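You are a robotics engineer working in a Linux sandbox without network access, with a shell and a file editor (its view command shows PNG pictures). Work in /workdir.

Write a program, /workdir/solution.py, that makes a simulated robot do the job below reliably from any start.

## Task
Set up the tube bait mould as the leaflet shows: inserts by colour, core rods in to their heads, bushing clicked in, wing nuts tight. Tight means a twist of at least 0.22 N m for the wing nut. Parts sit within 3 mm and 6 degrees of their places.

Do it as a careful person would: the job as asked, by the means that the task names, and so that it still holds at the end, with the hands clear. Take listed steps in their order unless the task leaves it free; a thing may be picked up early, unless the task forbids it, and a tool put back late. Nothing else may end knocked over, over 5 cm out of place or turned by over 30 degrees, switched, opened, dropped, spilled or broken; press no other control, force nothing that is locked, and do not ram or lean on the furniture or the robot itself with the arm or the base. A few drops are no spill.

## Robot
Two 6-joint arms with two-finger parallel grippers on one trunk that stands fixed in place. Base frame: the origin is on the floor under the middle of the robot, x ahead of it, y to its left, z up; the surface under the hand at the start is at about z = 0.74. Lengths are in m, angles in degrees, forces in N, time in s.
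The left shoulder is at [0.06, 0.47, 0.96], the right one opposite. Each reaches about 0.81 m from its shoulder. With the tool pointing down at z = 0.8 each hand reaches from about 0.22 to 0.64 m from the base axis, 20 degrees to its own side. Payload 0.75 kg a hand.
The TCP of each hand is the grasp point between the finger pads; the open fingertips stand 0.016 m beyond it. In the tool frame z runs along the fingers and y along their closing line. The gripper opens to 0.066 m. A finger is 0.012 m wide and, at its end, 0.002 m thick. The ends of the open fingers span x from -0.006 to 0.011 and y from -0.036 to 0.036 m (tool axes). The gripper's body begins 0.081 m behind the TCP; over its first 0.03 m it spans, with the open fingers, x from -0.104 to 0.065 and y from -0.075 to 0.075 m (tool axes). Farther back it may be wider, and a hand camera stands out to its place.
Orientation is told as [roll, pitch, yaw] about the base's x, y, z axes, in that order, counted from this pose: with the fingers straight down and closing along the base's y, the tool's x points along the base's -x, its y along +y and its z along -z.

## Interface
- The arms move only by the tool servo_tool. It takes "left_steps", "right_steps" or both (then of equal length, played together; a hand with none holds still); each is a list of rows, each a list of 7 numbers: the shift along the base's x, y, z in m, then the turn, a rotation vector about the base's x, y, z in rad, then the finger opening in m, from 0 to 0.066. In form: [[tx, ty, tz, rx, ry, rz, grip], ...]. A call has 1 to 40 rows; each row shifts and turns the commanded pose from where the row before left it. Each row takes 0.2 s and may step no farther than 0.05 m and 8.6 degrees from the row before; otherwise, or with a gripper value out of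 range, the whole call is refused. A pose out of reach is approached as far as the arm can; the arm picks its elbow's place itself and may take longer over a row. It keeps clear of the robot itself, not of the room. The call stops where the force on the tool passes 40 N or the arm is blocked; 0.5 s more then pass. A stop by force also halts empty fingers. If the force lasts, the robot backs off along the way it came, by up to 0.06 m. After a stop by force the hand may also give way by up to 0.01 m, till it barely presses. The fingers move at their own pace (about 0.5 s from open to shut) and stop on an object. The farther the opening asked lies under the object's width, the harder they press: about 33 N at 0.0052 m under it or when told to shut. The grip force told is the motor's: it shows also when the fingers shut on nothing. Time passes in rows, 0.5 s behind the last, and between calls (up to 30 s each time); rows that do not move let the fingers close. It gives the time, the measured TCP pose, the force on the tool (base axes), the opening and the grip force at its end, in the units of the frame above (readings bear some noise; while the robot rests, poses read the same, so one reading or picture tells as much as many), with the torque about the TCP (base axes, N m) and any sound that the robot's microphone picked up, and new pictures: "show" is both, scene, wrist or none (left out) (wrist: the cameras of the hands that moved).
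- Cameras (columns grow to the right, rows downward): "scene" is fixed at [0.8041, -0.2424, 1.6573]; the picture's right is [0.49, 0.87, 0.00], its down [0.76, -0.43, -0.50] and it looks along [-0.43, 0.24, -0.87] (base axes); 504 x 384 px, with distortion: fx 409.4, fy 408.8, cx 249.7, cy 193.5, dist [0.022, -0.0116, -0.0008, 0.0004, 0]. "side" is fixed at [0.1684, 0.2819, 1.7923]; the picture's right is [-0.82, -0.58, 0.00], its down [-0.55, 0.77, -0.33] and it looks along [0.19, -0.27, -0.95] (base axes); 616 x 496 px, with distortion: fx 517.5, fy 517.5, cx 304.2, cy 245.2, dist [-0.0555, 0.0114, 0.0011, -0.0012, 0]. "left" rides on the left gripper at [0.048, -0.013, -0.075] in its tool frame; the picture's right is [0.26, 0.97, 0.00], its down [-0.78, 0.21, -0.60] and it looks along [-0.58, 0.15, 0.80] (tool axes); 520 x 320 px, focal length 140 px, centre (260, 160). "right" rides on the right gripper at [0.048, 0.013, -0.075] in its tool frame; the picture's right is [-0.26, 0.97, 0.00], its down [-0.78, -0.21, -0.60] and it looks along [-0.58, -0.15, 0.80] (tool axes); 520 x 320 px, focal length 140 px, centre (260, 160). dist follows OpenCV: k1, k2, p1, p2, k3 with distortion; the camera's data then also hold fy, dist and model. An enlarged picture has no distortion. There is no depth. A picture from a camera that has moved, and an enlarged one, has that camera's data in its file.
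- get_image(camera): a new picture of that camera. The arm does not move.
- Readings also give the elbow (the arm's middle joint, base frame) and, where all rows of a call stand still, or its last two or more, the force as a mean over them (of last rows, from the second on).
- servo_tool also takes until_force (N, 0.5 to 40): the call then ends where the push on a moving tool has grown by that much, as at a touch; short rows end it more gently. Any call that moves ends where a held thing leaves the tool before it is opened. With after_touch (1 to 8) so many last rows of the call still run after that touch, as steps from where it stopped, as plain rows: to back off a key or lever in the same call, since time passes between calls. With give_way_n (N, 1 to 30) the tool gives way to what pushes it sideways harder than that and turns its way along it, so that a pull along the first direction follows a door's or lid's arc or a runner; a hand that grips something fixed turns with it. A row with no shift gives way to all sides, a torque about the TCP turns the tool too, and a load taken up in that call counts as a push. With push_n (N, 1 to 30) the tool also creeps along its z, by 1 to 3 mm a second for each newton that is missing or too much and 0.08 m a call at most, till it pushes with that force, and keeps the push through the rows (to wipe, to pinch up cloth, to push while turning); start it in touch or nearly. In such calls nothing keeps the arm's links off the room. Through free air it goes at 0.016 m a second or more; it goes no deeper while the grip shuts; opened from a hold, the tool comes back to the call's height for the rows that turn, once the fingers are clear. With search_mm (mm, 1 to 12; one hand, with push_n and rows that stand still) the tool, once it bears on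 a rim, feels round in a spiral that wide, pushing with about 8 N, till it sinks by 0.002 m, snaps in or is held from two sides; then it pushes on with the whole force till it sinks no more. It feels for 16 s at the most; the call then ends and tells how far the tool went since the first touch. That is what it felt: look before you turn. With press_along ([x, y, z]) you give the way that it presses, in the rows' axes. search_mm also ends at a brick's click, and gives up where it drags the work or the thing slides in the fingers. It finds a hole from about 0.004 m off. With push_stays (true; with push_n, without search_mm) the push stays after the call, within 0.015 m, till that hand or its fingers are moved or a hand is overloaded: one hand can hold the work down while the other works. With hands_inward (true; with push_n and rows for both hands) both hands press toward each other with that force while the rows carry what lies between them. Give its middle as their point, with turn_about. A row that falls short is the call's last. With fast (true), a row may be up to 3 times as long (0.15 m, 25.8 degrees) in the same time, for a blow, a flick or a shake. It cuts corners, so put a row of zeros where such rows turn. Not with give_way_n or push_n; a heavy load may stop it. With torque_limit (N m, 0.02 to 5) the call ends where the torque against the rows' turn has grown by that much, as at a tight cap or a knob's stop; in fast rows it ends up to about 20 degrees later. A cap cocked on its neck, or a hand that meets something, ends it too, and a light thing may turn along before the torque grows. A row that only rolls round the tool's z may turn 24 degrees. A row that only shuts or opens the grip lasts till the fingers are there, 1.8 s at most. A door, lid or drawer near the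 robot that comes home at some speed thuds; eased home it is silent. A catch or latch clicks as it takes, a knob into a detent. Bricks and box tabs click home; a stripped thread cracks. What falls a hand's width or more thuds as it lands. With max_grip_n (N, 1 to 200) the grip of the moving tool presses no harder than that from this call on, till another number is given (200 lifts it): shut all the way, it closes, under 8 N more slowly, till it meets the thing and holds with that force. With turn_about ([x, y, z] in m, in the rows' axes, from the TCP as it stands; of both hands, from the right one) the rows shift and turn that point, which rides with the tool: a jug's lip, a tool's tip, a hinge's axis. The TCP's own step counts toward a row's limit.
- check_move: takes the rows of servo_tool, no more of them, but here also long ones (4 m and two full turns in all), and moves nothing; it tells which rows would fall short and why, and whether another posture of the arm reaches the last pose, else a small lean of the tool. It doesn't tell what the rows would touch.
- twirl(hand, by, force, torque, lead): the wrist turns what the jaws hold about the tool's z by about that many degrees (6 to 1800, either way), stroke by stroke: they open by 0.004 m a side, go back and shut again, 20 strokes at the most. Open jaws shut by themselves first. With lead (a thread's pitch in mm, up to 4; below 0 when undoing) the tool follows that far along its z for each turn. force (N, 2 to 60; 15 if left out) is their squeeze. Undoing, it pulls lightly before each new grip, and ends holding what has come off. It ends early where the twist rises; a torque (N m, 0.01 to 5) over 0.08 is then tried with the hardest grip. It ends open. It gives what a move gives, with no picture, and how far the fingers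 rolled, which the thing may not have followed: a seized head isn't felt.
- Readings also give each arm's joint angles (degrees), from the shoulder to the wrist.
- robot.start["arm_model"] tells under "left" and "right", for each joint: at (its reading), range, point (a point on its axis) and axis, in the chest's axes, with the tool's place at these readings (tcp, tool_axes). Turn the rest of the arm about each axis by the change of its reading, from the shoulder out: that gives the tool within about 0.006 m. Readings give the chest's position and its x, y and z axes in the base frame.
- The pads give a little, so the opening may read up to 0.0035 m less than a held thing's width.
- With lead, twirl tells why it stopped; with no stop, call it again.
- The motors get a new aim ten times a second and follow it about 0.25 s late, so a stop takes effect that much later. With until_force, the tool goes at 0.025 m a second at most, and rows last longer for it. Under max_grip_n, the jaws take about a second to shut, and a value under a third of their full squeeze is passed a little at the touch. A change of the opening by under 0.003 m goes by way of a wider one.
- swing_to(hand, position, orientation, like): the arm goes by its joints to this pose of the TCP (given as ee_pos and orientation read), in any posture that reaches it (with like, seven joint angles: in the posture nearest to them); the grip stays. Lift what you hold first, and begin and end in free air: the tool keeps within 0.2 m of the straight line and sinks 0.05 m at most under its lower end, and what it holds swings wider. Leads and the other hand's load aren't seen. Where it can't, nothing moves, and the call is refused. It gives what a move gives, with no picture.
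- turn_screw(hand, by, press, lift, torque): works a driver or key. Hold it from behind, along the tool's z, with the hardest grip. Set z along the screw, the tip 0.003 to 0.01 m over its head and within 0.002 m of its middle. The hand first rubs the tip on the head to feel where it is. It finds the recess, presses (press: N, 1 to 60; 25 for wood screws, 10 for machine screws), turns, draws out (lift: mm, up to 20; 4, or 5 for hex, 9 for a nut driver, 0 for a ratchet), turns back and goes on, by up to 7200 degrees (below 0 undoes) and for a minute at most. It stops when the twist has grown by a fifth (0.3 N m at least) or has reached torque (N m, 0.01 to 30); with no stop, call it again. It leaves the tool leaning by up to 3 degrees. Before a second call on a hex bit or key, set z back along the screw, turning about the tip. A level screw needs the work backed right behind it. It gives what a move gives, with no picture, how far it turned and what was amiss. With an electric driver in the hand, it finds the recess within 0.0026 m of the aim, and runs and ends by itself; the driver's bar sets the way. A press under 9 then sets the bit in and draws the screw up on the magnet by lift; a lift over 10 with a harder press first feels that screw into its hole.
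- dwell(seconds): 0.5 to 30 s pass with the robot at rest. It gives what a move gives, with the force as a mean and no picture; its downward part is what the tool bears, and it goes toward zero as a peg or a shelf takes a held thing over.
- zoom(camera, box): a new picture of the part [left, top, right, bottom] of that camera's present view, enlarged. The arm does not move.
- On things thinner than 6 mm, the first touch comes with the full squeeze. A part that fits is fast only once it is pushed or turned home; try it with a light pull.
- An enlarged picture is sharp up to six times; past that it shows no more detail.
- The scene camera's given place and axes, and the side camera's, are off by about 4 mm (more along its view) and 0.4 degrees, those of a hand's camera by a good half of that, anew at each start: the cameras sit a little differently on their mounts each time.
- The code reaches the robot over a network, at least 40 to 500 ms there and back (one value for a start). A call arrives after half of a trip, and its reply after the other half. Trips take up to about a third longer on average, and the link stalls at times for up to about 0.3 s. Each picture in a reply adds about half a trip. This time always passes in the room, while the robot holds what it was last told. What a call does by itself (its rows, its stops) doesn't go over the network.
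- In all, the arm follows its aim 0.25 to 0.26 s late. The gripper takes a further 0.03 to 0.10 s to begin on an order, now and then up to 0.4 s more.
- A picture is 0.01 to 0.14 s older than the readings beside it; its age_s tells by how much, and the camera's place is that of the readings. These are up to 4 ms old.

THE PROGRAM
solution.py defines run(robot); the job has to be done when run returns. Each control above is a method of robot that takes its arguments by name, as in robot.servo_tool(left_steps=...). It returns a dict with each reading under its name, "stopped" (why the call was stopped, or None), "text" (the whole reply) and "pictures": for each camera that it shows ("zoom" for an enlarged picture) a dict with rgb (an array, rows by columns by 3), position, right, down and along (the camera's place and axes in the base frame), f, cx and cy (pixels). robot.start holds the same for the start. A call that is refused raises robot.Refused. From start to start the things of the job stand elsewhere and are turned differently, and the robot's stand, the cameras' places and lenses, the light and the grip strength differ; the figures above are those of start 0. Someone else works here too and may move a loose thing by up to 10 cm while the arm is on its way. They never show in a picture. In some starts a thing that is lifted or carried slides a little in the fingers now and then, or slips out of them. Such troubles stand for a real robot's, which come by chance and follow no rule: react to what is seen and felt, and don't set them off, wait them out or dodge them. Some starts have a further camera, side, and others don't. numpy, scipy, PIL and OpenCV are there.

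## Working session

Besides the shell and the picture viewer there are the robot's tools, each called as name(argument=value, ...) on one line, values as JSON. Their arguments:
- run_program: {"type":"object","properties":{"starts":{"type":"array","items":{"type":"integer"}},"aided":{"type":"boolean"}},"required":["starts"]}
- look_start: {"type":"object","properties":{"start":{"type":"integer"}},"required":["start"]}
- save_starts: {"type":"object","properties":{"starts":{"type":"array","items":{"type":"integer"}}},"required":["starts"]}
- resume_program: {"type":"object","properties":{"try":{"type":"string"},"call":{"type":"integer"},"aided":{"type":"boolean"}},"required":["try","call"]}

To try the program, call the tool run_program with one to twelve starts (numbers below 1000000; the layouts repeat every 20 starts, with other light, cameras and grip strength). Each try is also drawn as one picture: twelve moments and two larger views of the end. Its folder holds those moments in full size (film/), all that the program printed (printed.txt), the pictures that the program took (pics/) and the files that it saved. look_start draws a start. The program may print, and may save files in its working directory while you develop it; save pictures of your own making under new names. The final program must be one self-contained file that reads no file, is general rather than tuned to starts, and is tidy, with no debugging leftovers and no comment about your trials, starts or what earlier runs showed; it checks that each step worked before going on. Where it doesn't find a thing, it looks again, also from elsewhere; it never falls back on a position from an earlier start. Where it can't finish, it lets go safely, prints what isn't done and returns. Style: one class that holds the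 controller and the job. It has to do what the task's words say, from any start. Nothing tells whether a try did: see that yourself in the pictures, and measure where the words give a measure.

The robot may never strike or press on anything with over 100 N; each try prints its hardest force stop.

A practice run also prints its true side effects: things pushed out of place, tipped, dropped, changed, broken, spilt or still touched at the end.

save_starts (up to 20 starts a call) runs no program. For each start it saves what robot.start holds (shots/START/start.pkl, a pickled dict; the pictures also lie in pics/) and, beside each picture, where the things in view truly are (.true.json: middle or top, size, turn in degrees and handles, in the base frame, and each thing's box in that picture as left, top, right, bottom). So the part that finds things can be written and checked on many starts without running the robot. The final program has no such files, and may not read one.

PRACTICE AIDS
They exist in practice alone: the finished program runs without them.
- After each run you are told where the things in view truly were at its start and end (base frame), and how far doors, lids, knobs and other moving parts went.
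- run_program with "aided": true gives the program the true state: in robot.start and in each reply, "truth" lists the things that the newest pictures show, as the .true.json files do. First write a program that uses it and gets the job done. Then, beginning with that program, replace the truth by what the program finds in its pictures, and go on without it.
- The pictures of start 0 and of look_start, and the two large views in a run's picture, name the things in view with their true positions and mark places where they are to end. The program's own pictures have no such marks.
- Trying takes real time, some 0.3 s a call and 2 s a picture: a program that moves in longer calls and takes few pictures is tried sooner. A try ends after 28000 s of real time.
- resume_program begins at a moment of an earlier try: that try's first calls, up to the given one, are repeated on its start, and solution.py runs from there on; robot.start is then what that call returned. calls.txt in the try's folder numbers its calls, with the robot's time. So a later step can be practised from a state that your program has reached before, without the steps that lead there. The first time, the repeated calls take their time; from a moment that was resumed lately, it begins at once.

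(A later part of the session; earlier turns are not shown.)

```bash
cd /workdir; cat src/00_head.py src/30_arm.py src/40_motion.py
```

```text
"""Sets up the tube bait mould: pins, inserts, core rods, lid, bushing, washers, wing nuts.

Every thing is located by fitting its edge model to camera pictures. The same fits calibrate
the arms against the mould, and a grasp planner chooses hands, leans and regrasps.
"""
from types import SimpleNamespace as Record

import cv2
import numpy as np
from numpy.lib.stride_tricks import sliding_window_view
from scipy.ndimage import maximum_filter1d
from scipy.spatial import ConvexHull
from scipy.spatial.transform import Rotation

MM = 0.001
DEG = np.pi / 180
X, Y, Z = np.eye(3)
HANDS = ("left", "right")
TOOL_DOWN = np.diag([-1.0, 1.0, -1.0])
FULL_OPEN = 0.066
FINGER_PLAY = 0.009
TABLE_LEVEL = 0.74
MAT_TINT, TABLE_TINT = np.array([[-0.1, 0.06], [0.27, 0.16]])
SPANNER_POINT, SPANNER_OPENING, SPANNER_ROLL = np.array([0.001, 0, 0.015]), 0.023, 160 * DEG
NUT_TIGHT, TIGHT_TWIST = 0.0178, 0.4


# ---------------------------------------------------------------- rigid motions

def norm(v):
    return float(np.linalg.norm(v))


def unit(v):
    return v / (np.linalg.norm(v, axis=-1, keepdims=True) + 1e-12)


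def turn(vector):
    return cv2.Rodrigues(np.asarray(vector, float))[0]


def about(axis, angles):
    """Rotation matrices about the x (0), y (1) or z (2) axis."""
    i, j = (axis + 1) % 3, (axis + 2) % 3
    matrices = np.zeros(np.shape(angles) + (3, 3))
    matrices[..., axis, axis] = 1
    matrices[..., i, i] = matrices[..., j, j] = np.cos(angles)
    matrices[..., j, i], matrices[..., i, j] = np.sin(angles), -np.sin(angles)
    return matrices


def turn_vector(matrix):
    return Rotation.from_matrix(matrix).as_rotvec()


def frame(place=(0, 0, 0), axes=np.eye(3)):
    pose = np.zeros(np.broadcast_shapes(np.shape(place)[:-1], np.shape(axes)[:-2]) + (4, 4))
    pose[..., :3, :3], pose[..., :3, 3], pose[..., 3, 3] = axes, place, 1
    return pose


def inverse(pose):
    return np.linalg.inv(pose)


def carry(pose, points):
    return np.asarray(points) @ pose[:3, :3].T + pose[:3, 3]


def shifted(pose, shift):
    return frame(pose[..., :3, 3] + shift, pose[..., :3, :3])


def twisted(pose, twist, centre=None):
    """The pose shifted by twist[:3] and turned by twist[3:] about a centre (its own origin by default)."""
    centre = pose[:3, 3] if centre is None else centre
    spin = turn(twist[3:])
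    return frame(centre + spin @ (pose[:3, 3] - centre) + twist[:3], spin @ pose[:3, :3])


def difference(target, pose):
    return np.r_[target[:3, 3] - pose[:3, 3], turn_vector(target[:3, :3] @ pose[:3, :3].T)]


def swing(start, end):
    """The shortest rotation that takes one direction to another."""
    axis = np.cross(start, end)
    if norm(axis) < 1e-9:
        axis = np.cross(start, [0.36, 0.48, 0.8])
    return turn(unit(axis) * np.arctan2(norm(np.cross(start, end)), start @ end))


def angle(first, second):
    return float(np.arccos(np.clip(unit(first) @ unit(second), -1, 1)))


def heading(direction):
    return float(np.arctan2(direction[1], direction[0]))


def spread(*deviations):
    return np.diag(np.square(deviations))


def doubt(across, height, tilt, yaw):
    """The covariance of a pose, from deviations in mm and degrees."""
    return spread(across * MM, across * MM, height * MM, tilt * DEG, tilt * DEG, yaw * DEG)


def lattice(*axes):
    return np.stack(np.meshgrid(*axes, indexing="ij"), -1).reshape(-1, len(axes)).astype(float)


def cheapest(costs, complaint):
    """The index of the least cost; it is an error if all are infinite."""
    if not np.isfinite(np.min(costs, initial=np.inf)):
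        raise RuntimeError(complaint)
    return np.unravel_index(costs.argmin(), costs.shape)


def spins(count):
    return frame(axes=about(2, np.arange(count) * 2 * np.pi / count))


def tool_axes(yaw, lean=0.0):
    """Fingers down, turned by yaw, their tips leaning away from the hand's camera."""
    return about(2, yaw) @ TOOL_DOWN @ about(1, -np.asarray(lean))


# ---------------------------------------------------------------- arms

JOINT_AXES = (2, 1, 1, 2, 1, 2)
JOINT_LIMITS = {"left": np.array([[-110, -70, 23, -150, 13, -168], [4, 66, 165, 150, 120, 168]]) * DEG,
                "right": np.array([[-4, -70, 23, -150, 13, -168], [110, 66, 165, 150, 120, 168]]) * DEG}
SHOULDER_STRENGTH = 15.0
DEAD_BAND = np.array([0.12, 0.82, 0.35, 0.15, 0.2, 0.15]) * DEG
TREMOR = np.array([0.08, 0.14, 0.15, 0.17, 0.2, 0.2]) * DEG


def read_tool(reply, hand):
    axes = Rotation.from_euler("xyz", reply[f"{hand}_orientation"], degrees=True).as_matrix()
    return frame(reply[f"{hand}_ee_pos"], axes @ TOOL_DOWN)


def make_arm(start, hand):
    """An arm as a chain that stands upright when all its joints are at zero."""
    model = start["arm_model"][hand]
    points, axes = np.array(model["point"]), np.array(model["axis"])
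    shoulder, elbow, wrist = points[[1, 3, 5]]
    upper = turn(-axes[0] * model["at"][0] * DEG) @ turn(-axes[1] * model["at"][1] * DEG) @ (elbow - shoulder)
    links = np.array([0 * Z, upper * (1, 0, 1), norm(wrist - elbow) * Z, 0 * Z, 0 * Z, norm(model["tcp"] - wrist) * Z])
    view = make_shot(start["pictures"][hand])
    arm = Record(name=hand, shoulder=shoulder + start["chest position"], links=links, view=view,
                 camera=inverse(read_tool(start, hand)) @ view.pose, grip=FULL_OPEN, width=FULL_OPEN, load=None,
                 slot=slice(15 * HANDS.index(hand), 15 * HANDS.index(hand) + 15), direction=np.zeros(6),
                 weight=0.0, fix=frame(), astray=True, parked=False, cast=np.zeros(2))
    arm.q = solve(arm, read_tool(start, hand))
    arm.aim = arm.q
    arm.lead = np.c_[np.zeros(6), DEAD_BAND, np.array([0, -1.6, -1.2, 0, 0, 0]) * DEG, np.full(6, -0.3 * DEG)]
    arm.lead_doubt = np.array([spread(0.3 * DEG, 0.3 * band, DEG, 0.3 * DEG) for band in DEAD_BAND])
    return arm


def forward(arm, q):
    """The tool's pose, and each joint's place and axis, for one or many sets of joint angles."""
    axes, place, places, directions = np.eye(3), np.broadcast_to(arm.shoulder, q[..., :3].shape), [], []
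    for k, axis in enumerate(JOINT_AXES):
        axes = axes @ about(axis, q[..., k])
        places.append(place)
        directions.append(axes[..., axis])
        place = place + axes @ arm.links[k]
    return frame(place, axes), np.stack(places, -2), np.stack(directions, -2)


def solve(arm, poses):
    """Joint angles with the elbow up; out of reach the elbow comes out straight."""
    x, y, z = np.moveaxis(poses[..., :3, 3] - arm.links[5, 2] * poses[..., :3, 2] - arm.shoulder, -1, 0)
    upper, fore, crank = norm(arm.links[1]), norm(arm.links[2]), np.arctan2(arm.links[1, 0], arm.links[1, 2])
    bend = np.arccos(np.clip((x * x + y * y + z * z - upper ** 2 - fore ** 2) / (2 * upper * fore), -1, 1))
    slope = np.arctan2(np.hypot(x, y), z) - np.arctan2(fore * np.sin(bend), upper + fore * np.cos(bend))
    waist = np.arctan2(y, x)
    rest = about(1, -slope - bend) @ about(2, -waist) @ poses[..., :3, :3]
    return np.stack([waist, slope - crank, bend + crank, np.arctan2(rest[..., 1, 2], rest[..., 0, 2]),
                     np.arccos(np.clip(rest[..., 2, 2], -1, 1)), np.arctan2(rest[..., 2, 1], -rest[..., 2, 0])], -1)


def strain(arm, q):
    """How awkward postures are: it grows near the joints' limits and is infinite past them.

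    The waist is kept from turning outwards, where a wall may stand.
    """
    low, high = JOINT_LIMITS[arm.name]
    room = np.minimum(q - low, high - q) / (np.array([6, 10, 35, 70, 25, 25]) * DEG)
    return np.where((room < 0).any(-1), np.inf, np.clip(1 - room, 0, 1) ** 2 @ (1, 1, 2.5, 1, 1, 1))


def overloaded(arm, q):
    """Whether the shoulder, bearing elbow, wrist and tool, can only hold or lower in these postures."""
    tool, places, _ = forward(arm, q)
    points = np.stack([places[..., 2, :], places[..., 5, :], tool[..., :3, 3]], -2)
    levers = np.linalg.norm((points - arm.shoulder)[..., :2], axis=-1)
    return levers @ (10.8, 11.6, 4.7 + arm.weight) > SHOULDER_STRENGTH


def within_strength(arm, before, q):
    """The next posture; where the shoulder cannot lift, the tool keeps farther out instead."""
    if q[1] >= before[1] or not overloaded(arm, before):
        return q
    options = solve(arm, shifted(forward(arm, q)[0], np.outer(np.arange(0, 0.15, 2 * MM), about(2, q[0])[:, 0])))
    return np.array([np.interp(before[1], options[:, 1], angles) for angles in options.T])


def lead_terms(arm, q, direction):
    """What the motors' aim must lead each joint by: a constant, its friction, the arm's weight and the load's."""
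    tool, places, axes = forward(arm, q)
    weight = (tool[:3, 3] + places[5]) / 2
    return np.c_[np.ones(6), direction, np.cross(axes, weight - places) @ -Z,
                 np.cross(axes, tool[:3, 3] - places) @ -Z * arm.weight]


def learn_lead(arm, moved):
    """A Kalman step for each joint that has just slid freely, or that stuck although it should have."""
    terms = lead_terms(arm, arm.q, arm.direction)
    surprise = arm.aim - arm.q - (arm.lead * terms).sum(1)
    telling = (np.abs(arm.direction) == 1) & ((moved * arm.direction > 0.1 * DEG) | (surprise * arm.direction > 0))
    arm.lead_doubt[:, 0, 0] += (0.25 * TREMOR) ** 2 + (0.003 * np.minimum(np.abs(moved).max(), 1)) ** 2
    shared = np.einsum("jab,jb->ja", arm.lead_doubt, terms)
    gain = shared * (telling / ((shared * terms).sum(1) + TREMOR ** 2))[:, None]
    arm.lead += gain * surprise[:, None]
    arm.lead_doubt -= gain[:, :, None] * shared[:, None]


def above(pose, height):
    """A tool pose raised square to the fingers' closing line, so that they clear what lies between them."""
    return shifted(pose, height * unit(Z - pose[:3, 1] * pose[2, 1]))


def blend(start, end, step=0.012, turn_step=4 * DEG):
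    """Poses along the straight way from one pose to another, slowing towards the end."""
    twist = difference(end, start)
    count = int(1.5 * max(norm(twist[:3]) / step, norm(twist[3:]) / turn_step)) + 1
    return np.array([twisted(start, twist * share) for share in np.sin(np.arange(1, count + 1) / count * np.pi / 2)])


class MouldSetter:
    """The controller of both arms, and the job."""

    def __init__(self, robot):
        self.robot, self.reply, self.sounds = robot, robot.start, ""
        self.arms = [make_arm(robot.start, hand) for hand in HANDS]
        self.errors, self.doubt = np.zeros(34), np.zeros((34, 34))
        self.fingers = [finger_shape(side) for side in (-1, 1)]
        self.hand, self.rough_hand = hand_points(4 * MM), hand_points(12 * MM)
        self.kinds = part_kinds()
        self.steps = leaflet(self.kinds)
        self.mould = self.landmark = Record(kind=self.kinds["mould"], pose=None, local=frame())
        self.things = []
        self.mat_level, self.mat = TABLE_LEVEL + MAT_HEIGHT * MM, None
        self.bare = np.zeros(GROUND.shape[:2], np.uint8)
        self.sighted, self.mishaps, self.mould_misses = [], 0, 0
        self.random = np.random.default_rng(0)

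    # ------------------------------------------------------------ where the hands truly are

    def tool(self, arm, q=None):
        errors = self.errors[arm.slot]
        return arm.fix @ shifted(forward(arm, (arm.q if q is None else q) + errors[:6])[0], errors[12:])

    def joints(self, arm, poses):
        errors = self.errors[arm.slot]
        return solve(arm, shifted(inverse(arm.fix) @ poses, -errors[12:])) - errors[:6]

    def mount(self, arm):
        return twisted(arm.camera, self.errors[arm.slot][6:12])

    def forget(self, arm):
        """Starts the estimate of an arm's errors anew: joint offsets, the camera's mount, the shoulder's place."""
        self.errors[arm.slot] = self.doubt[arm.slot] = self.doubt[:, arm.slot] = 0
        self.doubt[arm.slot, arm.slot] = spread(*[DEG] * 3, *[3 * DEG] * 3, *[2.5 * MM] * 3, *[0.25 * DEG] * 3,
                                                *[3 * MM] * 3)
        arm.fix = frame()

    # ------------------------------------------------------------ moving

    def listen(self, reply):
        self.sounds += "".join(row for row in reply["text"].splitlines() if row.startswith("heard"))
        return reply

    def take(self, reply):
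        self.reply = self.listen(reply)
        for arm in self.arms:
            arm.q, arm.width = solve(arm, read_tool(reply, arm.name)), reply[f"{arm.name}_width"]
            if arm.load:
                arm.load.pose = self.tool(arm) @ arm.load.held

    def drive(self, arm, path, free=True, **options):
        """Follows joint angles row by row, with the aim leading by friction and sag. Gives why it stopped."""
        start = before = arm.q
        aims = [arm.aim]
        for wish in path:
            q = within_strength(arm, before, wish) if free else wish
            urge = np.r_[q[0], wish[1], q[2:]] - before
            arm.direction = np.clip(arm.direction + urge / (0.04 * DEG), -1, 1)
            aims.append(q + (arm.lead * lead_terms(arm, q, arm.direction)).sum(1))
            before = q
        poses = forward(arm, np.array(aims))[0]
        rows = []
        for last, pose in zip(poses, poses[1:]):
            step = difference(pose, last)
            count = int(max(norm(step[:3]) / 0.049, norm(step[3:]) / (8.5 * DEG))) + 1
            rows += [[*map(float, step / count), float(arm.grip)]] * count
        arm.aim, arm.parked = aims[-1], False
        for first in range(0, len(rows), 40):
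            self.take(self.robot.servo_tool(**{f"{arm.name}_steps": rows[first:first + 40]}, **options))
            if self.reply["stopped"] or "out of reach" in self.reply["text"]:
                self.relax(arm)
                arm.astray = True
                return self.reply["stopped"] or "out of reach"
        if free and not arm.astray:
            learn_lead(arm, arm.q - start)
        return None

    def relax(self, arm):
        """Notes the aim at which each joint is in the middle of its friction."""
        arm.direction = np.zeros(6)
        arm.aim = arm.q + (arm.lead * lead_terms(arm, arm.q, arm.direction)).sum(1)

    def renew_aim(self, arm):
        """In free air: gives the commanded pose a known value again, as is needed after a stop."""
        self.relax(arm)
        pose = forward(arm, arm.aim)[0]
        angles = Rotation.from_matrix(pose[:3, :3] @ TOOL_DOWN).as_euler("xyz", degrees=True)
        self.take(self.robot.swing_to(hand=arm.name, position=pose[:3, 3].tolist(), orientation=angles.tolist()))
        arm.astray = False

    def follow(self, arm, poses, free=True):
        """Drives through tool poses; a stop or a lost part is an error."""
        stopped = self.drive(arm, self.joints(arm, poses), free)
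        if arm.load and arm.width < 2 * MM:
            raise RuntimeError(f"the {self.lose(arm).kind.name} left the fingers")
        if stopped:
            raise RuntimeError(f"the {arm.name} arm stopped: {stopped}")

    def glide(self, arm, pose, step=0.012, free=True):
        self.follow(arm, blend(self.tool(arm), pose, step), free)

    def settle(self, arm, pose, tolerance, tries=3):
        """Glides to a pose, and again while the soft joints leave the tool off it. Gives what is left."""
        for _ in range(tries):
            self.glide(arm, pose, 0.008)
            miss = difference(pose, self.tool(arm))[:3]
            if norm(miss * (1, 1, 0.4)) < tolerance:
                break
        return miss

    def set_grip(self, arm, width):
        """Moves the fingers while the arm stays put."""
        before = arm.aim
        self.relax(arm)
        step = difference(forward(arm, arm.aim)[0], forward(arm, before)[0])
        rows = [[*map(float, step / 2), arm.grip]] * 2 + [[0.0] * 6 + [float(np.clip(width, 0, FULL_OPEN))]]
        arm.grip = rows[-1][-1]
        self.take(self.robot.servo_tool(**{f"{arm.name}_steps": rows}))

    def unload(self, arm):
        thing, arm.load, arm.weight = arm.load, None, 0.0
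        thing.sure = False
        return thing

    def lose(self, arm):
        """Notes that the load has fallen to whatever lies below."""
        thing = self.unload(arm)
        middle = middle_of(thing)
        ground = self.mould.pose[2, 3] if self.near_mould(middle) else self.mat_level
        thing.pose = shifted(thing.pose, min(0, ground + 0.008 - middle[2]) * Z)
        return thing

    def withdraw(self, arm, height=0.035):
        self.glide(arm, above(self.tool(arm), height), 0.01, free=False)

    def travel(self, arm, pose, opening=None):
        """Goes to a pose by the joints, raised wherever the hand or its load would come near something."""
        for other in self.arms:
            if other is not arm and not other.parked:
                self.park(other)
        if opening is not None:
            arm.grip = float(opening)
        self.fly(arm, pose)

    def park(self, arm):
        self.fly(arm, frame((0.3, arm.shoulder[1], 1.0), tool_axes(0)))
        arm.parked = True

    def headroom(self, arm, poses=None):
        """The height of the hand and its load above all that stands near them, now or at some tool poses."""
        relief = self.relief(0.02, arm.load, lowest=self.mat_level + 0.03)
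        return self.gaps(self.tool(arm)[None] if poses is None else poses, max(arm.width, arm.grip), [relief],
                         self.hand_and_load(arm))[0]

    def fly(self, arm, pose):
        arm.fix = frame()
        if arm.astray:
            lift = 0.01 - self.headroom(arm)[0]
            if lift > 0.003:
                self.glide(arm, shifted(self.tool(arm), min(lift, 0.08) * Z), free=False)
            self.renew_aim(arm)
        start, change = self.tool(arm), self.joints(arm, pose) - arm.q
        marks = self.tool(arm, arm.q + np.linspace(0, 1, 11)[:, None] * change)
        length = np.abs([difference(b, a) for a, b in zip(marks, marks[1:])]).sum(0)
        count = int(1.5 * max(norm(length[:3]) / 0.04, norm(length[3:]) / (8 * DEG))) + 3
        way = self.tool(arm, arm.q + (1 - np.cos(np.linspace(0, np.pi, count)))[:, None] / 2 * change)
        needed = way[:, 2, 3] + 0.01 - self.headroom(arm, way)
        way[:, 2, 3] = np.maximum(way[:, 2, 3], np.minimum(maximum_filter1d(needed, 5), way[:, 2, 3] + 0.1))
        self.follow(arm, np.vstack([blend(start, way[0], 0.02), way[1:-1], blend(way[-1], pose, 0.015)]))
```

```bash
cd /workdir; cat src/50_seeing.py src/55_finding.py
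```

```text
    # ------------------------------------------------------------ looking

    def finger_covers(self, tool, width):
        return [(model, tool @ frame(side * width / 2 * Y), 0.7 * MM) for side, model in zip((-1, 1), self.fingers)]

    def outlook(self, arm, poses, points, width):
        """For each tool pose, which of the points the hand's camera would see past the fingers and the load."""
        arm.view.pose, arm.view.covers = arm.camera, self.finger_covers(frame(), width)
        arm.view.covers += [(arm.load.kind.shape, arm.load.held, 2 * MM)] if arm.load else []
        local = (points - poses[:, None, :3, 3]) @ poses[:, :3, :3]
        return in_view(arm.view, local.reshape(-1, 3)).reshape(len(poses), len(points))

    def blindness(self, arm, poses, width):
        """What it costs at each tool pose that the camera sees too little of the mould."""
        marks = carry(self.mould.pose, self.landmark.kind.shape.edges[::11, :3])
        for thing in self.things:
            if thing.local is not None and not thing.kind.large:
                marks = marks[~inside(thing.kind.shape, carry(inverse(thing.pose), marks), 3 * MM)]
        return 12 * (1 - self.outlook(arm, poses, marks, width).mean(1) / 0.3).clip(0) ** 2

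    def covers(self, arm, tool, width, subject):
        """All that may hide the subject from the camera at a tool pose."""
        covers = self.finger_covers(tool, width)
        for thing in self.things:
            if thing is not subject and thing is arm.load:
                covers.append((thing.kind.shape, tool @ thing.held, 2 * MM))
            elif thing is not subject:
                covers.append((thing.kind.shape, thing.pose, (-0.5 if thing.kind.large else 0.3) * MM))
        return covers

    def landmark_in_sight(self, arm, tool, width):
        """How much of the mould would show from a tool pose; 1 is plenty."""
        arm.view.pose, arm.view.covers = tool @ arm.camera, self.covers(arm, tool, width, self.landmark)
        return min(1.0, len(visible_edges(arm.view, self.landmark.kind.shape, self.mould.pose)) / 120)

    def aim_shot(self, arm, shot, subject=None):
        """Gives a shot the camera's true pose and its covers."""
        tool = self.tool(arm)
        shot.pose, shot.covers = tool @ self.mount(arm), self.covers(arm, tool, arm.width, subject)
        if arm.load:
            arm.load.pose = tool @ arm.load.held
        return shot

    def look(self, arm, points, margin, subject=None):
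        """An enlarged picture of these points from the hand's camera."""
        view = self.aim_shot(arm, arm.view)
        size, rim = view.size, margin * view.f / norm(np.mean(points, 0) - view.pose[:3, 3])
        uv = np.clip(pixels(view, points), 0, size)
        half = size / 2 * np.clip(((np.ptp(uv, axis=0) + 2 * rim) / size).max(), 1 / 6, 1)
        middle = np.clip((uv.min(0) + uv.max(0)) / 2, half, size - half)
        box = [int(round(v)) for v in (*(middle - half), *(middle + half))]
        shot = make_shot(self.listen(self.robot.zoom(camera=arm.name, box=box))["pictures"]["zoom"], arm.cast)
        arm.q = solve(arm, shot.pose @ inverse(arm.camera))
        return self.aim_shot(arm, shot, subject)

    def look_at(self, arm, thing, margin):
        return self.look(arm, carry(thing.pose, thing.kind.shape.corners), margin, thing)

    def viewpoints(self, arm, point, distances):
        """Tool poses from which the camera sees a point past the fingers, its lines of sight, and their costs."""
        yaw, lean, distance = lattice(np.arange(0, 360, 15) * DEG, np.arange(-35, 46, 10) * DEG, distances).T
        axes = tool_axes(yaw, lean)
        sights = axes @ unit(Z - 0.15 * X)
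        poses = frame(point - distance[:, None] * sights - axes @ arm.camera[:3, 3], axes)
        costs = strain(arm, self.joints(arm, poses)) + 25 * (distance - min(distances))
        relief = self.relief(0.02, lowest=self.mat_level + 0.025)
        costs[self.gaps(poses, arm.width, [relief], self.rough_hand)[0] < 0.005] = np.inf
        return poses, sights, costs

    def visit(self, arm, thing, slant, unlike):
        """Brings the camera to see a thing at about that slant from upright, and not along the given sights.

        Gives the line of sight, or None if there is no place to look from.
        """
        distances = 0.11 + thing.kind.shape.radius + np.array([0, 0.02, 0.05, 0.1])
        poses, sights, costs = self.viewpoints(arm, middle_of(thing), distances)
        costs += ((np.arccos(-sights[:, 2]) - slant) / (15 * DEG)) ** 2
        costs += 0.4 * np.linalg.norm(self.joints(arm, poses) - arm.q, axis=1) + 0.5 * self.random.random(len(costs))
        for sight in unlike:
            costs += np.clip(40 - np.arccos(np.clip(sights @ sight, -1, 1)) / DEG, 0, None) ** 2 / 50
        for k in np.argsort(costs)[:40]:
            arm.view.pose, arm.view.covers = poses[k] @ arm.camera, self.covers(arm, poses[k], arm.width, thing)[2:]
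            costs[k] -= 4 * in_view(arm.view, carry(thing.pose, thing.kind.points)).mean()
        if np.isinf(costs.min()):
            return None
        self.travel(arm, poses[costs.argmin()])
        return sights[costs.argmin()]

    def nearest_arm(self, point):
        return min(self.arms, key=lambda arm: norm(point - arm.shoulder) + 0.1 * arm.parked + bool(arm.load))

    # ------------------------------------------------------------ calibrating on the mould

    def see_mould(self, arm, centre):
        """Fits the mould in a picture and corrects the arm's errors by it (a Kalman step).

        What the errors do not explain is kept as a fix for this posture. Gives the shot, or None if it failed.
        """
        former, arm.fix = arm.fix, frame()
        mould, subject, model = self.mould, self.landmark, self.landmark.kind.shape
        shot = self.look(arm, carry(mould.pose, model.corners), 0.004 + 2 * np.sqrt(self.doubt[30, 30]), subject)
        _, places, axes = forward(arm, arm.q + self.errors[arm.slot][:6])
        tool = self.tool(arm)[:3, :3].T
        effects = np.zeros((34, 6))
        effects[arm.slot] = -np.block([[np.cross(axes, centre - places), axes], [tool, 0 * tool],
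                                       [np.cross(tool, centre - shot.pose[:3, 3]), tool], [np.eye(3), 0 * tool]])
        effects[30:] = np.vstack([np.eye(6)[:3], np.r_[np.cross(Z, centre - mould.pose[:3, 3]), Z]])
        for slid in (0.15, 4):
            prior = self.doubt + spread(*[0] * 30, slid * MM, slid * MM, 0, slid * 0.4 * DEG)
            covariance = effects.T @ prior @ effects
            covariance += 0.01 * np.diag(np.diag(covariance)) + doubt(0.5, 0.5, 0.2, 0.2)
            found, stiffness = match(shot, model, mould.pose, covariance, centre), np.linalg.inv(covariance)
            if found.score > 0.45 and found.count > 40 and found.twist @ stiffness @ found.twist < 40:
                break
        else:
            arm.fix = former
            return None
        seen = inverse(shot.pose) @ found.pose
        gain = prior @ effects @ stiffness
        change = gain @ found.twist
        self.errors += change
        self.doubt = prior - gain @ (covariance - np.linalg.inv(stiffness + found.information)) @ gain.T
        self.place_mould(twisted(mould.pose, np.r_[change[30:33], 0, 0, change[33]]))
        arm.fix = mould.pose @ inverse(self.aim_shot(arm, shot).pose @ seen)
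        shot.surprise = norm(found.twist[:3]) + 0.05 * norm(found.twist[3:])
        return self.aim_shot(arm, shot, subject)

    def place_mould(self, pose):
        self.mat_level = pose[2, 3] - MOULD_HEIGHT * MM
        for thing in self.things:
            if thing.local is not None:
                thing.pose = pose @ thing.local

    def find_mould(self):
        """Seeks the mould, or its lid once that is on, and takes its place as a first estimate."""
        best = None
        for sighting in self.scan([self.landmark.kind], np.array([0.45, 0, 0])):
            if best is None or sighting.score > best.score:
                best = sighting
            if best.score > 0.75:
                break
        if best is None or best.score < 0.55:
            raise RuntimeError("the mould was not found")
        self.things = self.things or [self.mould]
        place = np.r_[best.pose[:2, 3], self.mat_level + MOULD_HEIGHT * MM]
        self.place_mould(frame(place, about(2, heading(best.pose[:3, 0]))))
        self.doubt[30:] = self.doubt[:, 30:] = 0
        self.doubt[30:, 30:] = spread(15 * MM, 15 * MM, 2 * MM, 4 * DEG)

    def calibrate(self, arm):
        """Looks at the mould from unlike postures until a picture holds no surprise."""
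        self.forget(arm)
        postures, agreed = [], 0
        for count in range(10):
            centre = self.mould.pose[:3, 3]
            poses, _, costs = self.viewpoints(arm, centre, (0.16, 0.19) if postures else (0.24, 0.28))
            angles = self.joints(arm, poses)
            costs[poses[:, 0, 3] > centre[0] + 0.03] = np.inf
            if postures:
                costs -= 2 * np.min([np.linalg.norm(angles - q, axis=1) for q in postures], 0)
            else:
                costs += 2 * np.abs(poses[:, 0, 1]) + 0.3 * np.abs(angles[:, 5]) + self.random.random(len(costs)) / 2
            self.travel(arm, poses[cheapest(costs, "no place to see the mould from")])
            postures.append(arm.q)
            shot = self.see_mould(arm, centre)
            if shot:
                self.note_colours(arm, shot)
                agreed += 1
                if agreed >= 5 and shot.surprise < 2.5 * MM:
                    return True
            elif count + 1 - agreed > agreed:
                break
        return False

    def note_colours(self, arm, shot):
        """Reads the camera's colour cast off the mat, and the dots that tell which insert goes where."""
        round_about = carry(self.mould.pose, np.vstack([ring((0, y, -MOULD_HEIGHT), 80, 8) for y in (-50, 50)])[:, :3])
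        shot.covers.append((self.mould.kind.shape, self.mould.pose, -0.3 * MM))
        if not arm.cast.any():
            arm.cast = np.median(tints(shot, round_about[in_view(shot, round_about)]), 0) - MAT_TINT
            shot.tint -= arm.cast
        for step in self.steps:
            if step.kind.name == "insert" and self.mat is None:
                y = step.seat[1, 3] / MM
                dots = np.vstack([ring((POCKET_X, y, -POCKET_DEPTH), 4), ring((-50, y, -17), 1.5, 1, Y, Z)])
                dots = carry(self.mould.pose, dots[:, :3])
                dots = dots[in_view(shot, dots)]
                step.tints += list(tints(shot, dots)) if len(dots) else []

    # ------------------------------------------------------------ finding things

    def scan(self, kinds, near, reach=1.0, least=0.45):
        """Looks over the table cell by cell, beginning near a point, and yields what may be of these kinds."""
        shift = self.random.uniform(-0.01, 0.01)
        cells = lattice(np.arange(0.27, 0.7, CELL) + shift, np.arange(-0.48, 0.55, CELL) + shift, [self.mat_level])
        cells = cells[np.linalg.norm((cells - near)[:, :2], axis=1) < reach]
        small = [kind for kind in kinds if not kind.large]
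        while len(cells):
            first = np.linalg.norm(cells - near, axis=1).argmin()
            arm, seen = self.overlook(cells, first, CELL * (1.4 if small else 2.6))
            found = []
            for kind in [kind for kind in kinds if kind.large]:
                wide = self.look(arm, cells[seen], 0.12)
                rough = [thing for cell in cells[seen] for thing in self.sightings(wide, kind, cell, least - 0.15)]
                for thing in best_apart(rough, 0.05)[:2]:
                    found += self.sightings(self.look_at(arm, thing, 0.02), kind, middle_of(thing), 0.2, 0.03)
            for cell in cells[seen] if small else ():
                tile = self.look(arm, cell + CELL * CORNERS, 0.03)
                found += [thing for kind in small for thing in self.sightings(tile, kind, cell, least)]
                if self.mat is None:
                    self.note_ground(tile, cell)
            cells = cells[~seen]
            yield from best_apart(found, 0.012)

    def overlook(self, cells, first, side):
        """Brings a camera to see a square round one cell, and round as many others as it can. Gives arm and cells."""
        distances = np.linalg.norm(cells - cells[first], axis=1)
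        point, near = cells[distances < 2.5 * CELL].mean(0), distances < 5 * CELL
        arm = self.nearest_arm(point)
        poses, _, costs = self.viewpoints(arm, point, self.random.uniform(0.26, 0.28) + np.array([0, 0.06]))
        poses, costs = poses[np.isfinite(costs)], costs[np.isfinite(costs)]
        seen = unit((poses @ arm.camera)[:, None, :3, 3] - cells)[..., 2] * near > np.cos(36 * DEG)
        for corner in side * CORNERS:
            seen[:, near] &= self.outlook(arm, poses, cells[near] + corner, arm.width)
        costs += 0.5 * np.linalg.norm(self.joints(arm, poses) - arm.q, axis=1) - seen @ (1 + 6 * (distances == 0))
        best = cheapest(costs, "no place to look from")
        self.travel(arm, poses[best])
        return arm, seen[best] | (distances == 0)

    def sightings(self, shot, kind, point, least, side=1.2 * CELL):
        """The things most like that kind in a square of the table, or on the mould if that stands there."""
        shot.covers = shot.covers[:2]
        steps = np.arange(-side / 2, side / 2 + kind.slack, kind.slack)
        levels, found = [self.mat_level], []
        if self.mat is not None and self.near_mould(point):
            levels.append(self.mould.pose[2, 3] + LID_HEIGHT * MM * (self.landmark is not self.mould))
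        count, apart = (1, 0) if kind.large else (6, 0.02)
        for rank, level in lattice(range(len(kind.rests)), levels):
            for pose in guesses([shot], kind.shape, shifted(kind.rests[int(rank)], np.r_[point[:2], level]),
                                lattice(steps, steps, [0]), kind.slack, count, apart, least):
                fitted = fit([shot], kind.shape, pose, doubt(6, 6, 3 if kind.large else 1, 6),
                             coarse=1.5 * kind.slack * scale_of(shot, pose), fine=1.0)
                if fitted.score > least:
                    tint = tint_of(shot, kind.shape, fitted.pose)
                    score = fitted.score - 0.03 * (rank > 0) - off_colour(kind, tint)
                    if not kind.large:
                        score -= 0.25 * (1 - openness(shot, kind.shape, fitted.pose, level > levels[0]))
                    found.append(Record(kind=kind, pose=fitted.pose, score=score, tint=tint, local=None, sure=False))
        return found

    def note_ground(self, shot, cell):
        """Marks where a cell of the table shows bare mat."""
        near = np.abs(GROUND - cell[:2]).max(2) < CELL / 2 + 2 * MM
        points = np.c_[GROUND[near], np.full(near.sum(), self.mat_level)]
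        alike = np.linalg.norm(tints(shot, points) - MAT_TINT, axis=1) < 0.1
        self.bare[near] = np.where(in_view(shot, points), alike, self.bare[near])

    def near_mould(self, point, margin=0.04):
        return (np.abs(carry(inverse(self.mould.pose), point)[:2]) - margin < (0.05, 0.1)).all()

    def examine(self, thing):
        """Fixes a thing's pose from two close views, in whatever way it lies. Tells whether it is there."""
        kind, model, shots, sights = thing.kind, thing.kind.shape, [], []
        arm = self.nearest_arm(middle_of(thing))
        for slant in (25 * DEG, 40 * DEG):
            sights.append(self.visit(arm, thing, slant, sights))
            if sights[-1] is None:
                return False
            if self.near_mould(middle_of(thing)):
                self.see_mould(arm, middle_of(thing))
            shots.append(self.look_at(arm, thing, 0.022))
        best = agree(shots, model, thing.pose, doubt(3, 4, 4, 6))
        best.score *= not self.is_taken(thing, best.pose)
        for poses, slack, reach, enough in ((thing.pose[None], 1.0, 16, 0.8), (np.vstack(kind.rests), 1.2, 20, 0.72),
                                            (kind.tumbles, 1.6, 8, 0.66)):
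            if best.score < enough:
                axes, steps = poses[:, :3, :3], np.arange(-reach, reach + 1) * slack * kind.slack
                for pose in guesses(shots, model, frame(middle_of(thing) - axes @ model.middle, axes),
                                    lattice(steps, steps, steps[np.abs(steps) < 0.02]), slack * kind.slack, 8):
                    found = agree(shots, model, pose, doubt(3, 3, 8, 8))
                    if found.score > best.score + 0.02 and not self.is_taken(thing, found.pose):
                        best = found
        tint = np.mean([tint_of(shot, model, best.pose) for shot in shots], 0)
        expected = self.knows(thing) and norm(carry(best.pose, model.middle) - middle_of(thing)) < 4 * MM
        thing.score, thing.sure = best.score, best.score > (0.5 if expected else 0.6 + off_colour(kind, tint))
        if thing.sure:
            thing.pose, thing.tint = best.pose, tint
        return thing.sure

    def knows(self, thing):
        return any(thing is other for other in self.things)

    def is_taken(self, thing, pose):
        """Whether the room that a thing would need at that pose is filled by the table, the leaflet or a thing."""
        points = carry(pose, thing.kind.core)
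        taken = points[:, 2] < self.mat_level - (MAT_HEIGHT + 3) * MM
        taken |= points[:, 0] > self.mat[:, 0].max() + 0.045
        for other in self.things:
            if other is not thing:
                taken |= inside(other.kind.shape, carry(inverse(other.pose), points), 3 * MM * (not other.kind.large))
        for step in self.steps:
            if step.kind is thing.kind and not step.done:
                taken &= ~inside(step.kind.shape, carry(inverse(self.mould.pose @ step.seat), points), 2 * MM)
        return taken.mean() > 0.3

    def suits(self, thing, step):
        """Whether a thing is of the step's kind and, if the mould shows a colour for it, of that colour."""
        if thing.kind is not step.kind or not step.tints:
            return thing.kind is step.kind
        dots = [other for other in self.steps if other.tints]
        nearest = min(dots, key=lambda other: angle(np.median(other.tints, 0), thing.tint))
        return nearest is step and norm(thing.tint) > (0.8 if thing.sure else 0.4) * norm(np.median(step.tints, 0))

    def find(self, step, near=None):
        """Gives the step its part: one sighted before, one near the place where it was lost, or any on the table."""
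        kinds, middle = [step.kind], self.mould.pose[:3, 3]
        for thing in self.sighted:
            if thing.score > 0.74 and self.may_serve(thing, step):
                if self.adopt(thing, step):
                    return
                near = middle_of(thing) if near is None else near
        for source in (() if near is None else self.scan(kinds, near, 0.17), self.sighted,
                       *(self.scan(kinds, middle, least=least) for least in (0.4, 0.3, 0.3))):
            doubtful = []
            for thing in source:
                if thing.score > 0.42 and self.may_serve(thing, step):
                    doubtful.append(thing)
                    if thing.score > 0.74 and self.adopt(doubtful.pop(), step):
                        return
            if any(self.adopt(thing, step) for thing in best_apart(doubtful, 0.025)[:16]):
                return
        raise LookupError(f"no {step.kind.name} was found")

    def may_serve(self, thing, step):
        return self.suits(thing, step) and not self.knows(thing) and not self.is_taken(thing, thing.pose)

    def adopt(self, thing, step):
        if self.examine(thing) and self.suits(thing, step):
            step.thing = thing
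            self.things.append(thing)
            return True
        thing.score *= thing.sure
        return False

    def take_stock(self):
        """Maps the mat and finds every part, the larger first, so that no piece of one is taken for a small one."""
        kinds = sorted({step.kind.name: step.kind for step in self.steps}.values(), key=lambda kind: -kind.shape.radius)
        if self.mat is None:
            self.sighted = best_apart(list(self.scan(kinds, np.array([0.45, -0.5, 0]))), 0.012)
            _, labels, sizes, _ = cv2.connectedComponentsWithStats(self.bare, connectivity=4)
            self.bare = (labels == 1 + sizes[1:, cv2.CC_STAT_AREA].argmax()).astype(np.uint8)
            self.mat = cv2.boxPoints(cv2.minAreaRect(GROUND[self.bare > 0].astype(np.float32))).astype(float)
        for kind in kinds:
            steps = [step for step in self.steps if step.kind is kind]
            for step in steps:
                if not step.thing:
                    self.find(step)
            if not steps[0].tints:
                things = sorted((step.thing for step in steps), key=lambda thing: thing.pose[1, 3])
                for step, thing in zip(sorted(steps, key=lambda step: (self.mould.pose @ step.seat)[1, 3]), things):
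                    step.thing = thing
        self.sighted = []
```

```bash
cd /workdir; cat src/15_kinds.py; ls runs | tail -20; df -h /workdir | tail -1
```

```text
# ---------------------------------------------------------------- kinds of parts

def grips(point, width, depth=13, cost=0.0, yaws=(0,), leans=range(0, 360, 10)):
    """Ways to pinch a part at a point (mm): tool poses in its frame, its width there, and what each way costs."""
    axes = tool_axes(np.array(yaws)[:, None] * DEG, np.array(leans) * DEG).reshape(-1, 3, 3)
    return Record(poses=frame((np.array(point) - axes @ (1, 0, depth)) * MM, axes),
                  widths=np.full(len(axes), width * MM), costs=np.full(len(axes), cost))


def presses(top, opening):
    """Ways to set the fingertips' lower corners on the top of a part."""
    leans = np.arange(-40, 41, 10)
    axes = tool_axes(0, leans * DEG)
    corners = np.c_[1 + 6 * np.sign(leans), 0 * leans, np.full(len(leans), 16)]
    return Record(poses=frame((top * Z - np.einsum("nab,nb->na", axes, corners)) * MM, axes),
                  widths=np.full(len(axes), opening * MM))


def resting(model, ups, count):
    """Poses of a model on a floor through the origin, with each of the directions up and turned count ways."""
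    axes = (spins(count)[None, :, :3, :3] @ np.array([swing(unit(up), Z) for up in ups])[:, None]).reshape(-1, 3, 3)
    return frame(np.c_[-(axes @ model.middle)[:, :2], -(axes[:, 2] @ model.corners.T).min(1)], axes)


def distinct(poses, symmetries, apart):
    """Leaves out the poses that look like an earlier one to within an angle."""
    flat, kept = poses[:, :3, :3].reshape(-1, 9), np.ones(len(poses), bool)
    for k, pose in enumerate(poses):
        if kept[k]:
            alike = (pose @ symmetries)[:, :3, :3].reshape(-1, 9) @ flat[k + 1:].T
            kept[k + 1:] &= alike.max(0) < 1 + 2 * np.cos(apart)
    return poses[kept]


def kind_of(name, model, ups, symmetries, holds=(), entry=0, course=((0, 0),), lay_ups=None, **more):
    """What is known of a kind of part.

    ups: the directions that point up when it rests, the usual one first. lay_ups: those with which it may be let go,
    if they differ. entry: the height above its seat (mm) at which it meets the rim. course: the places that it passes
    in the fingers, each as a shift along (mm) and a turn about (degrees) its own z from the seat.
    """
    dense = np.vstack([symmetries, symmetries @ spins(48)[1]]) if len(symmetries) > 2 else symmetries
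    rests, layings = ([distinct(resting(model, [up], 48), dense, 2 * DEG) for up in directions]
                      for directions in (ups, lay_ups or ups))
    kind = Record(name=name, shape=model, ups=unit(np.array(ups)), symmetries=symmetries, fits=symmetries,
                  rests=rests, layings=[poses[::max(1, len(poses) // 12)] for poses in layings], entry=entry * MM,
                  course=[frame(shift * MM * Z, about(2, yaw * DEG)) for shift, yaw in course],
                  points=np.vstack([skin(body, max(0.005, model.radius / 8)) for body in model.bodies]),
                  slack=max(MM, 0.05 * model.radius), large=model.radius > 0.06, weight=0.0,
                  inward=-Z, presses=None, grey=True, threaded=False)
    all_ups = lattice(*[range(-3, 4)] * 3)
    kind.tumbles = distinct(resting(model, [Z] if kind.large else all_ups[np.abs(all_ups).max(1) == 3], 30),
                            symmetries, 9 * DEG)
    kind.core = model.middle + 0.6 * (kind.points - model.middle)
    if holds:
        kind.grips = Record(**{key: np.concatenate([vars(way)[key] for way in holds]) for key in vars(holds[0])})
    vars(kind).update(more)
    return kind


def part_kinds():
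    round_, halves = spins(24), spins(2)
    either_end = np.vstack([round_, round_ @ frame(axes=about(0, np.pi))])
    kinds = [
        kind_of("mould", mould_shape(), [Z], spins(1)),
        kind_of("guide pin", pin_shape(), [Z, X], either_end,
                [grips((0, 0, 9), 12, 12, leans=range(0, 360, 5)), grips((0, 0, 3), 12, 13, 0.5),
                 grips((0, 0, 5), 12, 15.5, 1.5)], entry=14, course=[(6, 0)], presses=presses(15, 0)),
        kind_of("insert", insert_shape(), [Z, Y, -Z, X], halves,
                [grips((0, 0, 4.5), 19.7), grips((0, 0, 0), 19.7, 13, 0.5), grips((0, 0, -1), 25.7, 12, 1, [90]),
                 grips((0, 0, -4.5), 19.7, 14, 4), *(grips((0, 7, z), 25.7, 14, 4, [90, 270]) for z in (3, -4))],
                entry=9.7, course=[(5, 0)], presses=presses(7.5, 12), grey=False),
        kind_of("core rod", rod_shape(), [X - 0.055 * Z, X], round_,
                [grips((0, 0, -10), 14.3), grips((0, 0, -10), 14.3, 14.5, 0.7)], entry=4, course=[(-4, 0), (0, 0)],
                inward=X, presses=grips((0, 0, -25), 0, leans=(60, 75, 90, 105, 120))),
        kind_of("lid", lid_shape(), [Z], spins(1),
                [grips((*KNOB, 31), 27.6, 8, 0, range(0, 360, 15), range(-30, 36, 5))], entry=25, weight=6.5),
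        kind_of("bushing", bushing_shape(), [Z, -Z, X], round_,
                [grips((0, 0, 8), 25, 12), grips((0, 0, 5), 25, 12, 0.5)], entry=11, course=[(4, 0)],
                presses=presses(12, 19), grey=False),
        kind_of("washer", washer_shape(), [Z], either_end,
                [grips((0, 0, 0), 23.9), grips((0, 0, 1), 23.9, 15, 1.5)], entry=12.5, course=[(7, 0)]),
        kind_of("wing nut", nut_shape(), [Z, Y, Y - 0.53 * Z], halves,
                [grips((0, 0, 6), 16.9, 12), grips((0, 0, 14), 41, 14.5, 3, [90]),
                 grips((0, 0, 15), 40, 9, 6, [70, 110])], course=[(0, 0), (0, -22), (0, -45)],
                lay_ups=[Z, Z + 0.65 * Y, Y - 0.53 * Z], fits=round_, grey=False, threaded=True)]
    return {kind.name: kind for kind in kinds}


def leaflet(kinds):
    """The leaflet's steps in their order, each with its seat in the mould's frame."""
    rows = [k * POCKET_PITCH for k in range(2, -3, -1)]
    seats = ([("guide pin", (*at, 1)) for at in PIN_HOLES] + [("insert", (POCKET_X, y, -2)) for y in rows]
             + [("core rod", (-50, y, 0)) for y in rows] + [("lid", (0, 0, 0)), ("bushing", (*SPRUE, LID_HEIGHT))]
             + [("washer", (*at, LID_HEIGHT + 2.5)) for at in STUDS]
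             + [("wing nut", (*at, STUD_HEIGHT)) for at in STUDS])
    return [Record(kind=kinds[name], seat=frame(np.array(place) * MM, about(1, np.pi / 2 * (name == "core rod"))),
                   tints=[], thing=None, presses=0, done=False) for name, place in seats]


def levelled(kind, pose):
    """The pose set exactly on the nearest of the part's resting sides, if it nearly is on one."""
    ups = (kind.ups @ (pose @ kind.symmetries)[:, :3, :3].swapaxes(1, 2)).reshape(-1, 3)
    up = ups[ups[:, 2].argmax()]
    if angle(up, Z) > 6 * DEG:
        return pose
    return twisted(pose, np.r_[0, 0, 0, turn_vector(swing(up, Z))], carry(pose, kind.shape.middle))


def off_colour(kind, tint):
    """What it counts against a fit that the part there is coloured but should be grey, or the other way round."""
    return 0.12 * (norm(tint) > 0.3 if kind.grey else norm(tint) < 0.2)


def middle_of(thing):
    return carry(thing.pose, thing.kind.shape.middle)


def best_apart(things, distance):
    """The things by falling score, without those that have a better one of their kind that near."""
    kept = {}
    for thing in sorted(things, key=lambda thing: -thing.score):
        middle, others = middle_of(thing)[:2], kept.setdefault(thing.kind.name, [])
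        if all(norm(middle - place) > distance for place, _ in others):
            others.append((middle, thing))
    return sorted((thing for others in kept.values() for _, thing in others), key=lambda thing: -thing.score)


CELL = 0.08
CORNERS = lattice((-0.5, 0.5), (-0.5, 0.5), [0])
GROUND = np.stack(np.meshgrid(np.arange(0.2, 0.75, 0.004), np.arange(-0.55, 0.65, 0.004), indexing="ij"), -1)


037_start160
037_start163
037_start164
037_start166
037_start167
037_start170
037_start172
037_start173
037_start174
037_start175
038_start181
038_start182
038_start183
038_start184
038_start186
038_start188
038_start189
038_start191
038_start196
038_start197
/dev/vda        252G  8.1G   74G  10% /
```

```bash
cd /workdir; diff solution.py dev/solution_038.py && echo same; diff -r src src_v5 && echo src_same; ls runs/038_start182; cat runs/038_start182/printed.txt
```

```text
same
src_same
calls.txt
film
film.png
pics
printed.txt
solution.py
Trying again: the core rod is not where it was.
Trying again: the core rod is not where it was.
Trying again: the core rod is not where it was.
Trying again: the seat is out of reach.
Trying again: the seat is out of reach.
Trying again: the seat is out of reach.
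Trying again: the seat is out of reach.
Trying again: the seat is out of reach.
Trying again: the seat is out of reach.
Trying again: the seat is out of reach.
Trying again: the seat is out of reach.
Trying again: the seat is out of reach.
Trying again: the seat is out of reach.
Trying again: the seat is out of reach.
Trying again: the seat is out of reach.
Giving up: too much went wrong.
Trying again: the seat is out of reach.
Trying again: the seat is out of reach.
Not done: washer, washer, wing nut, wing nut.
```

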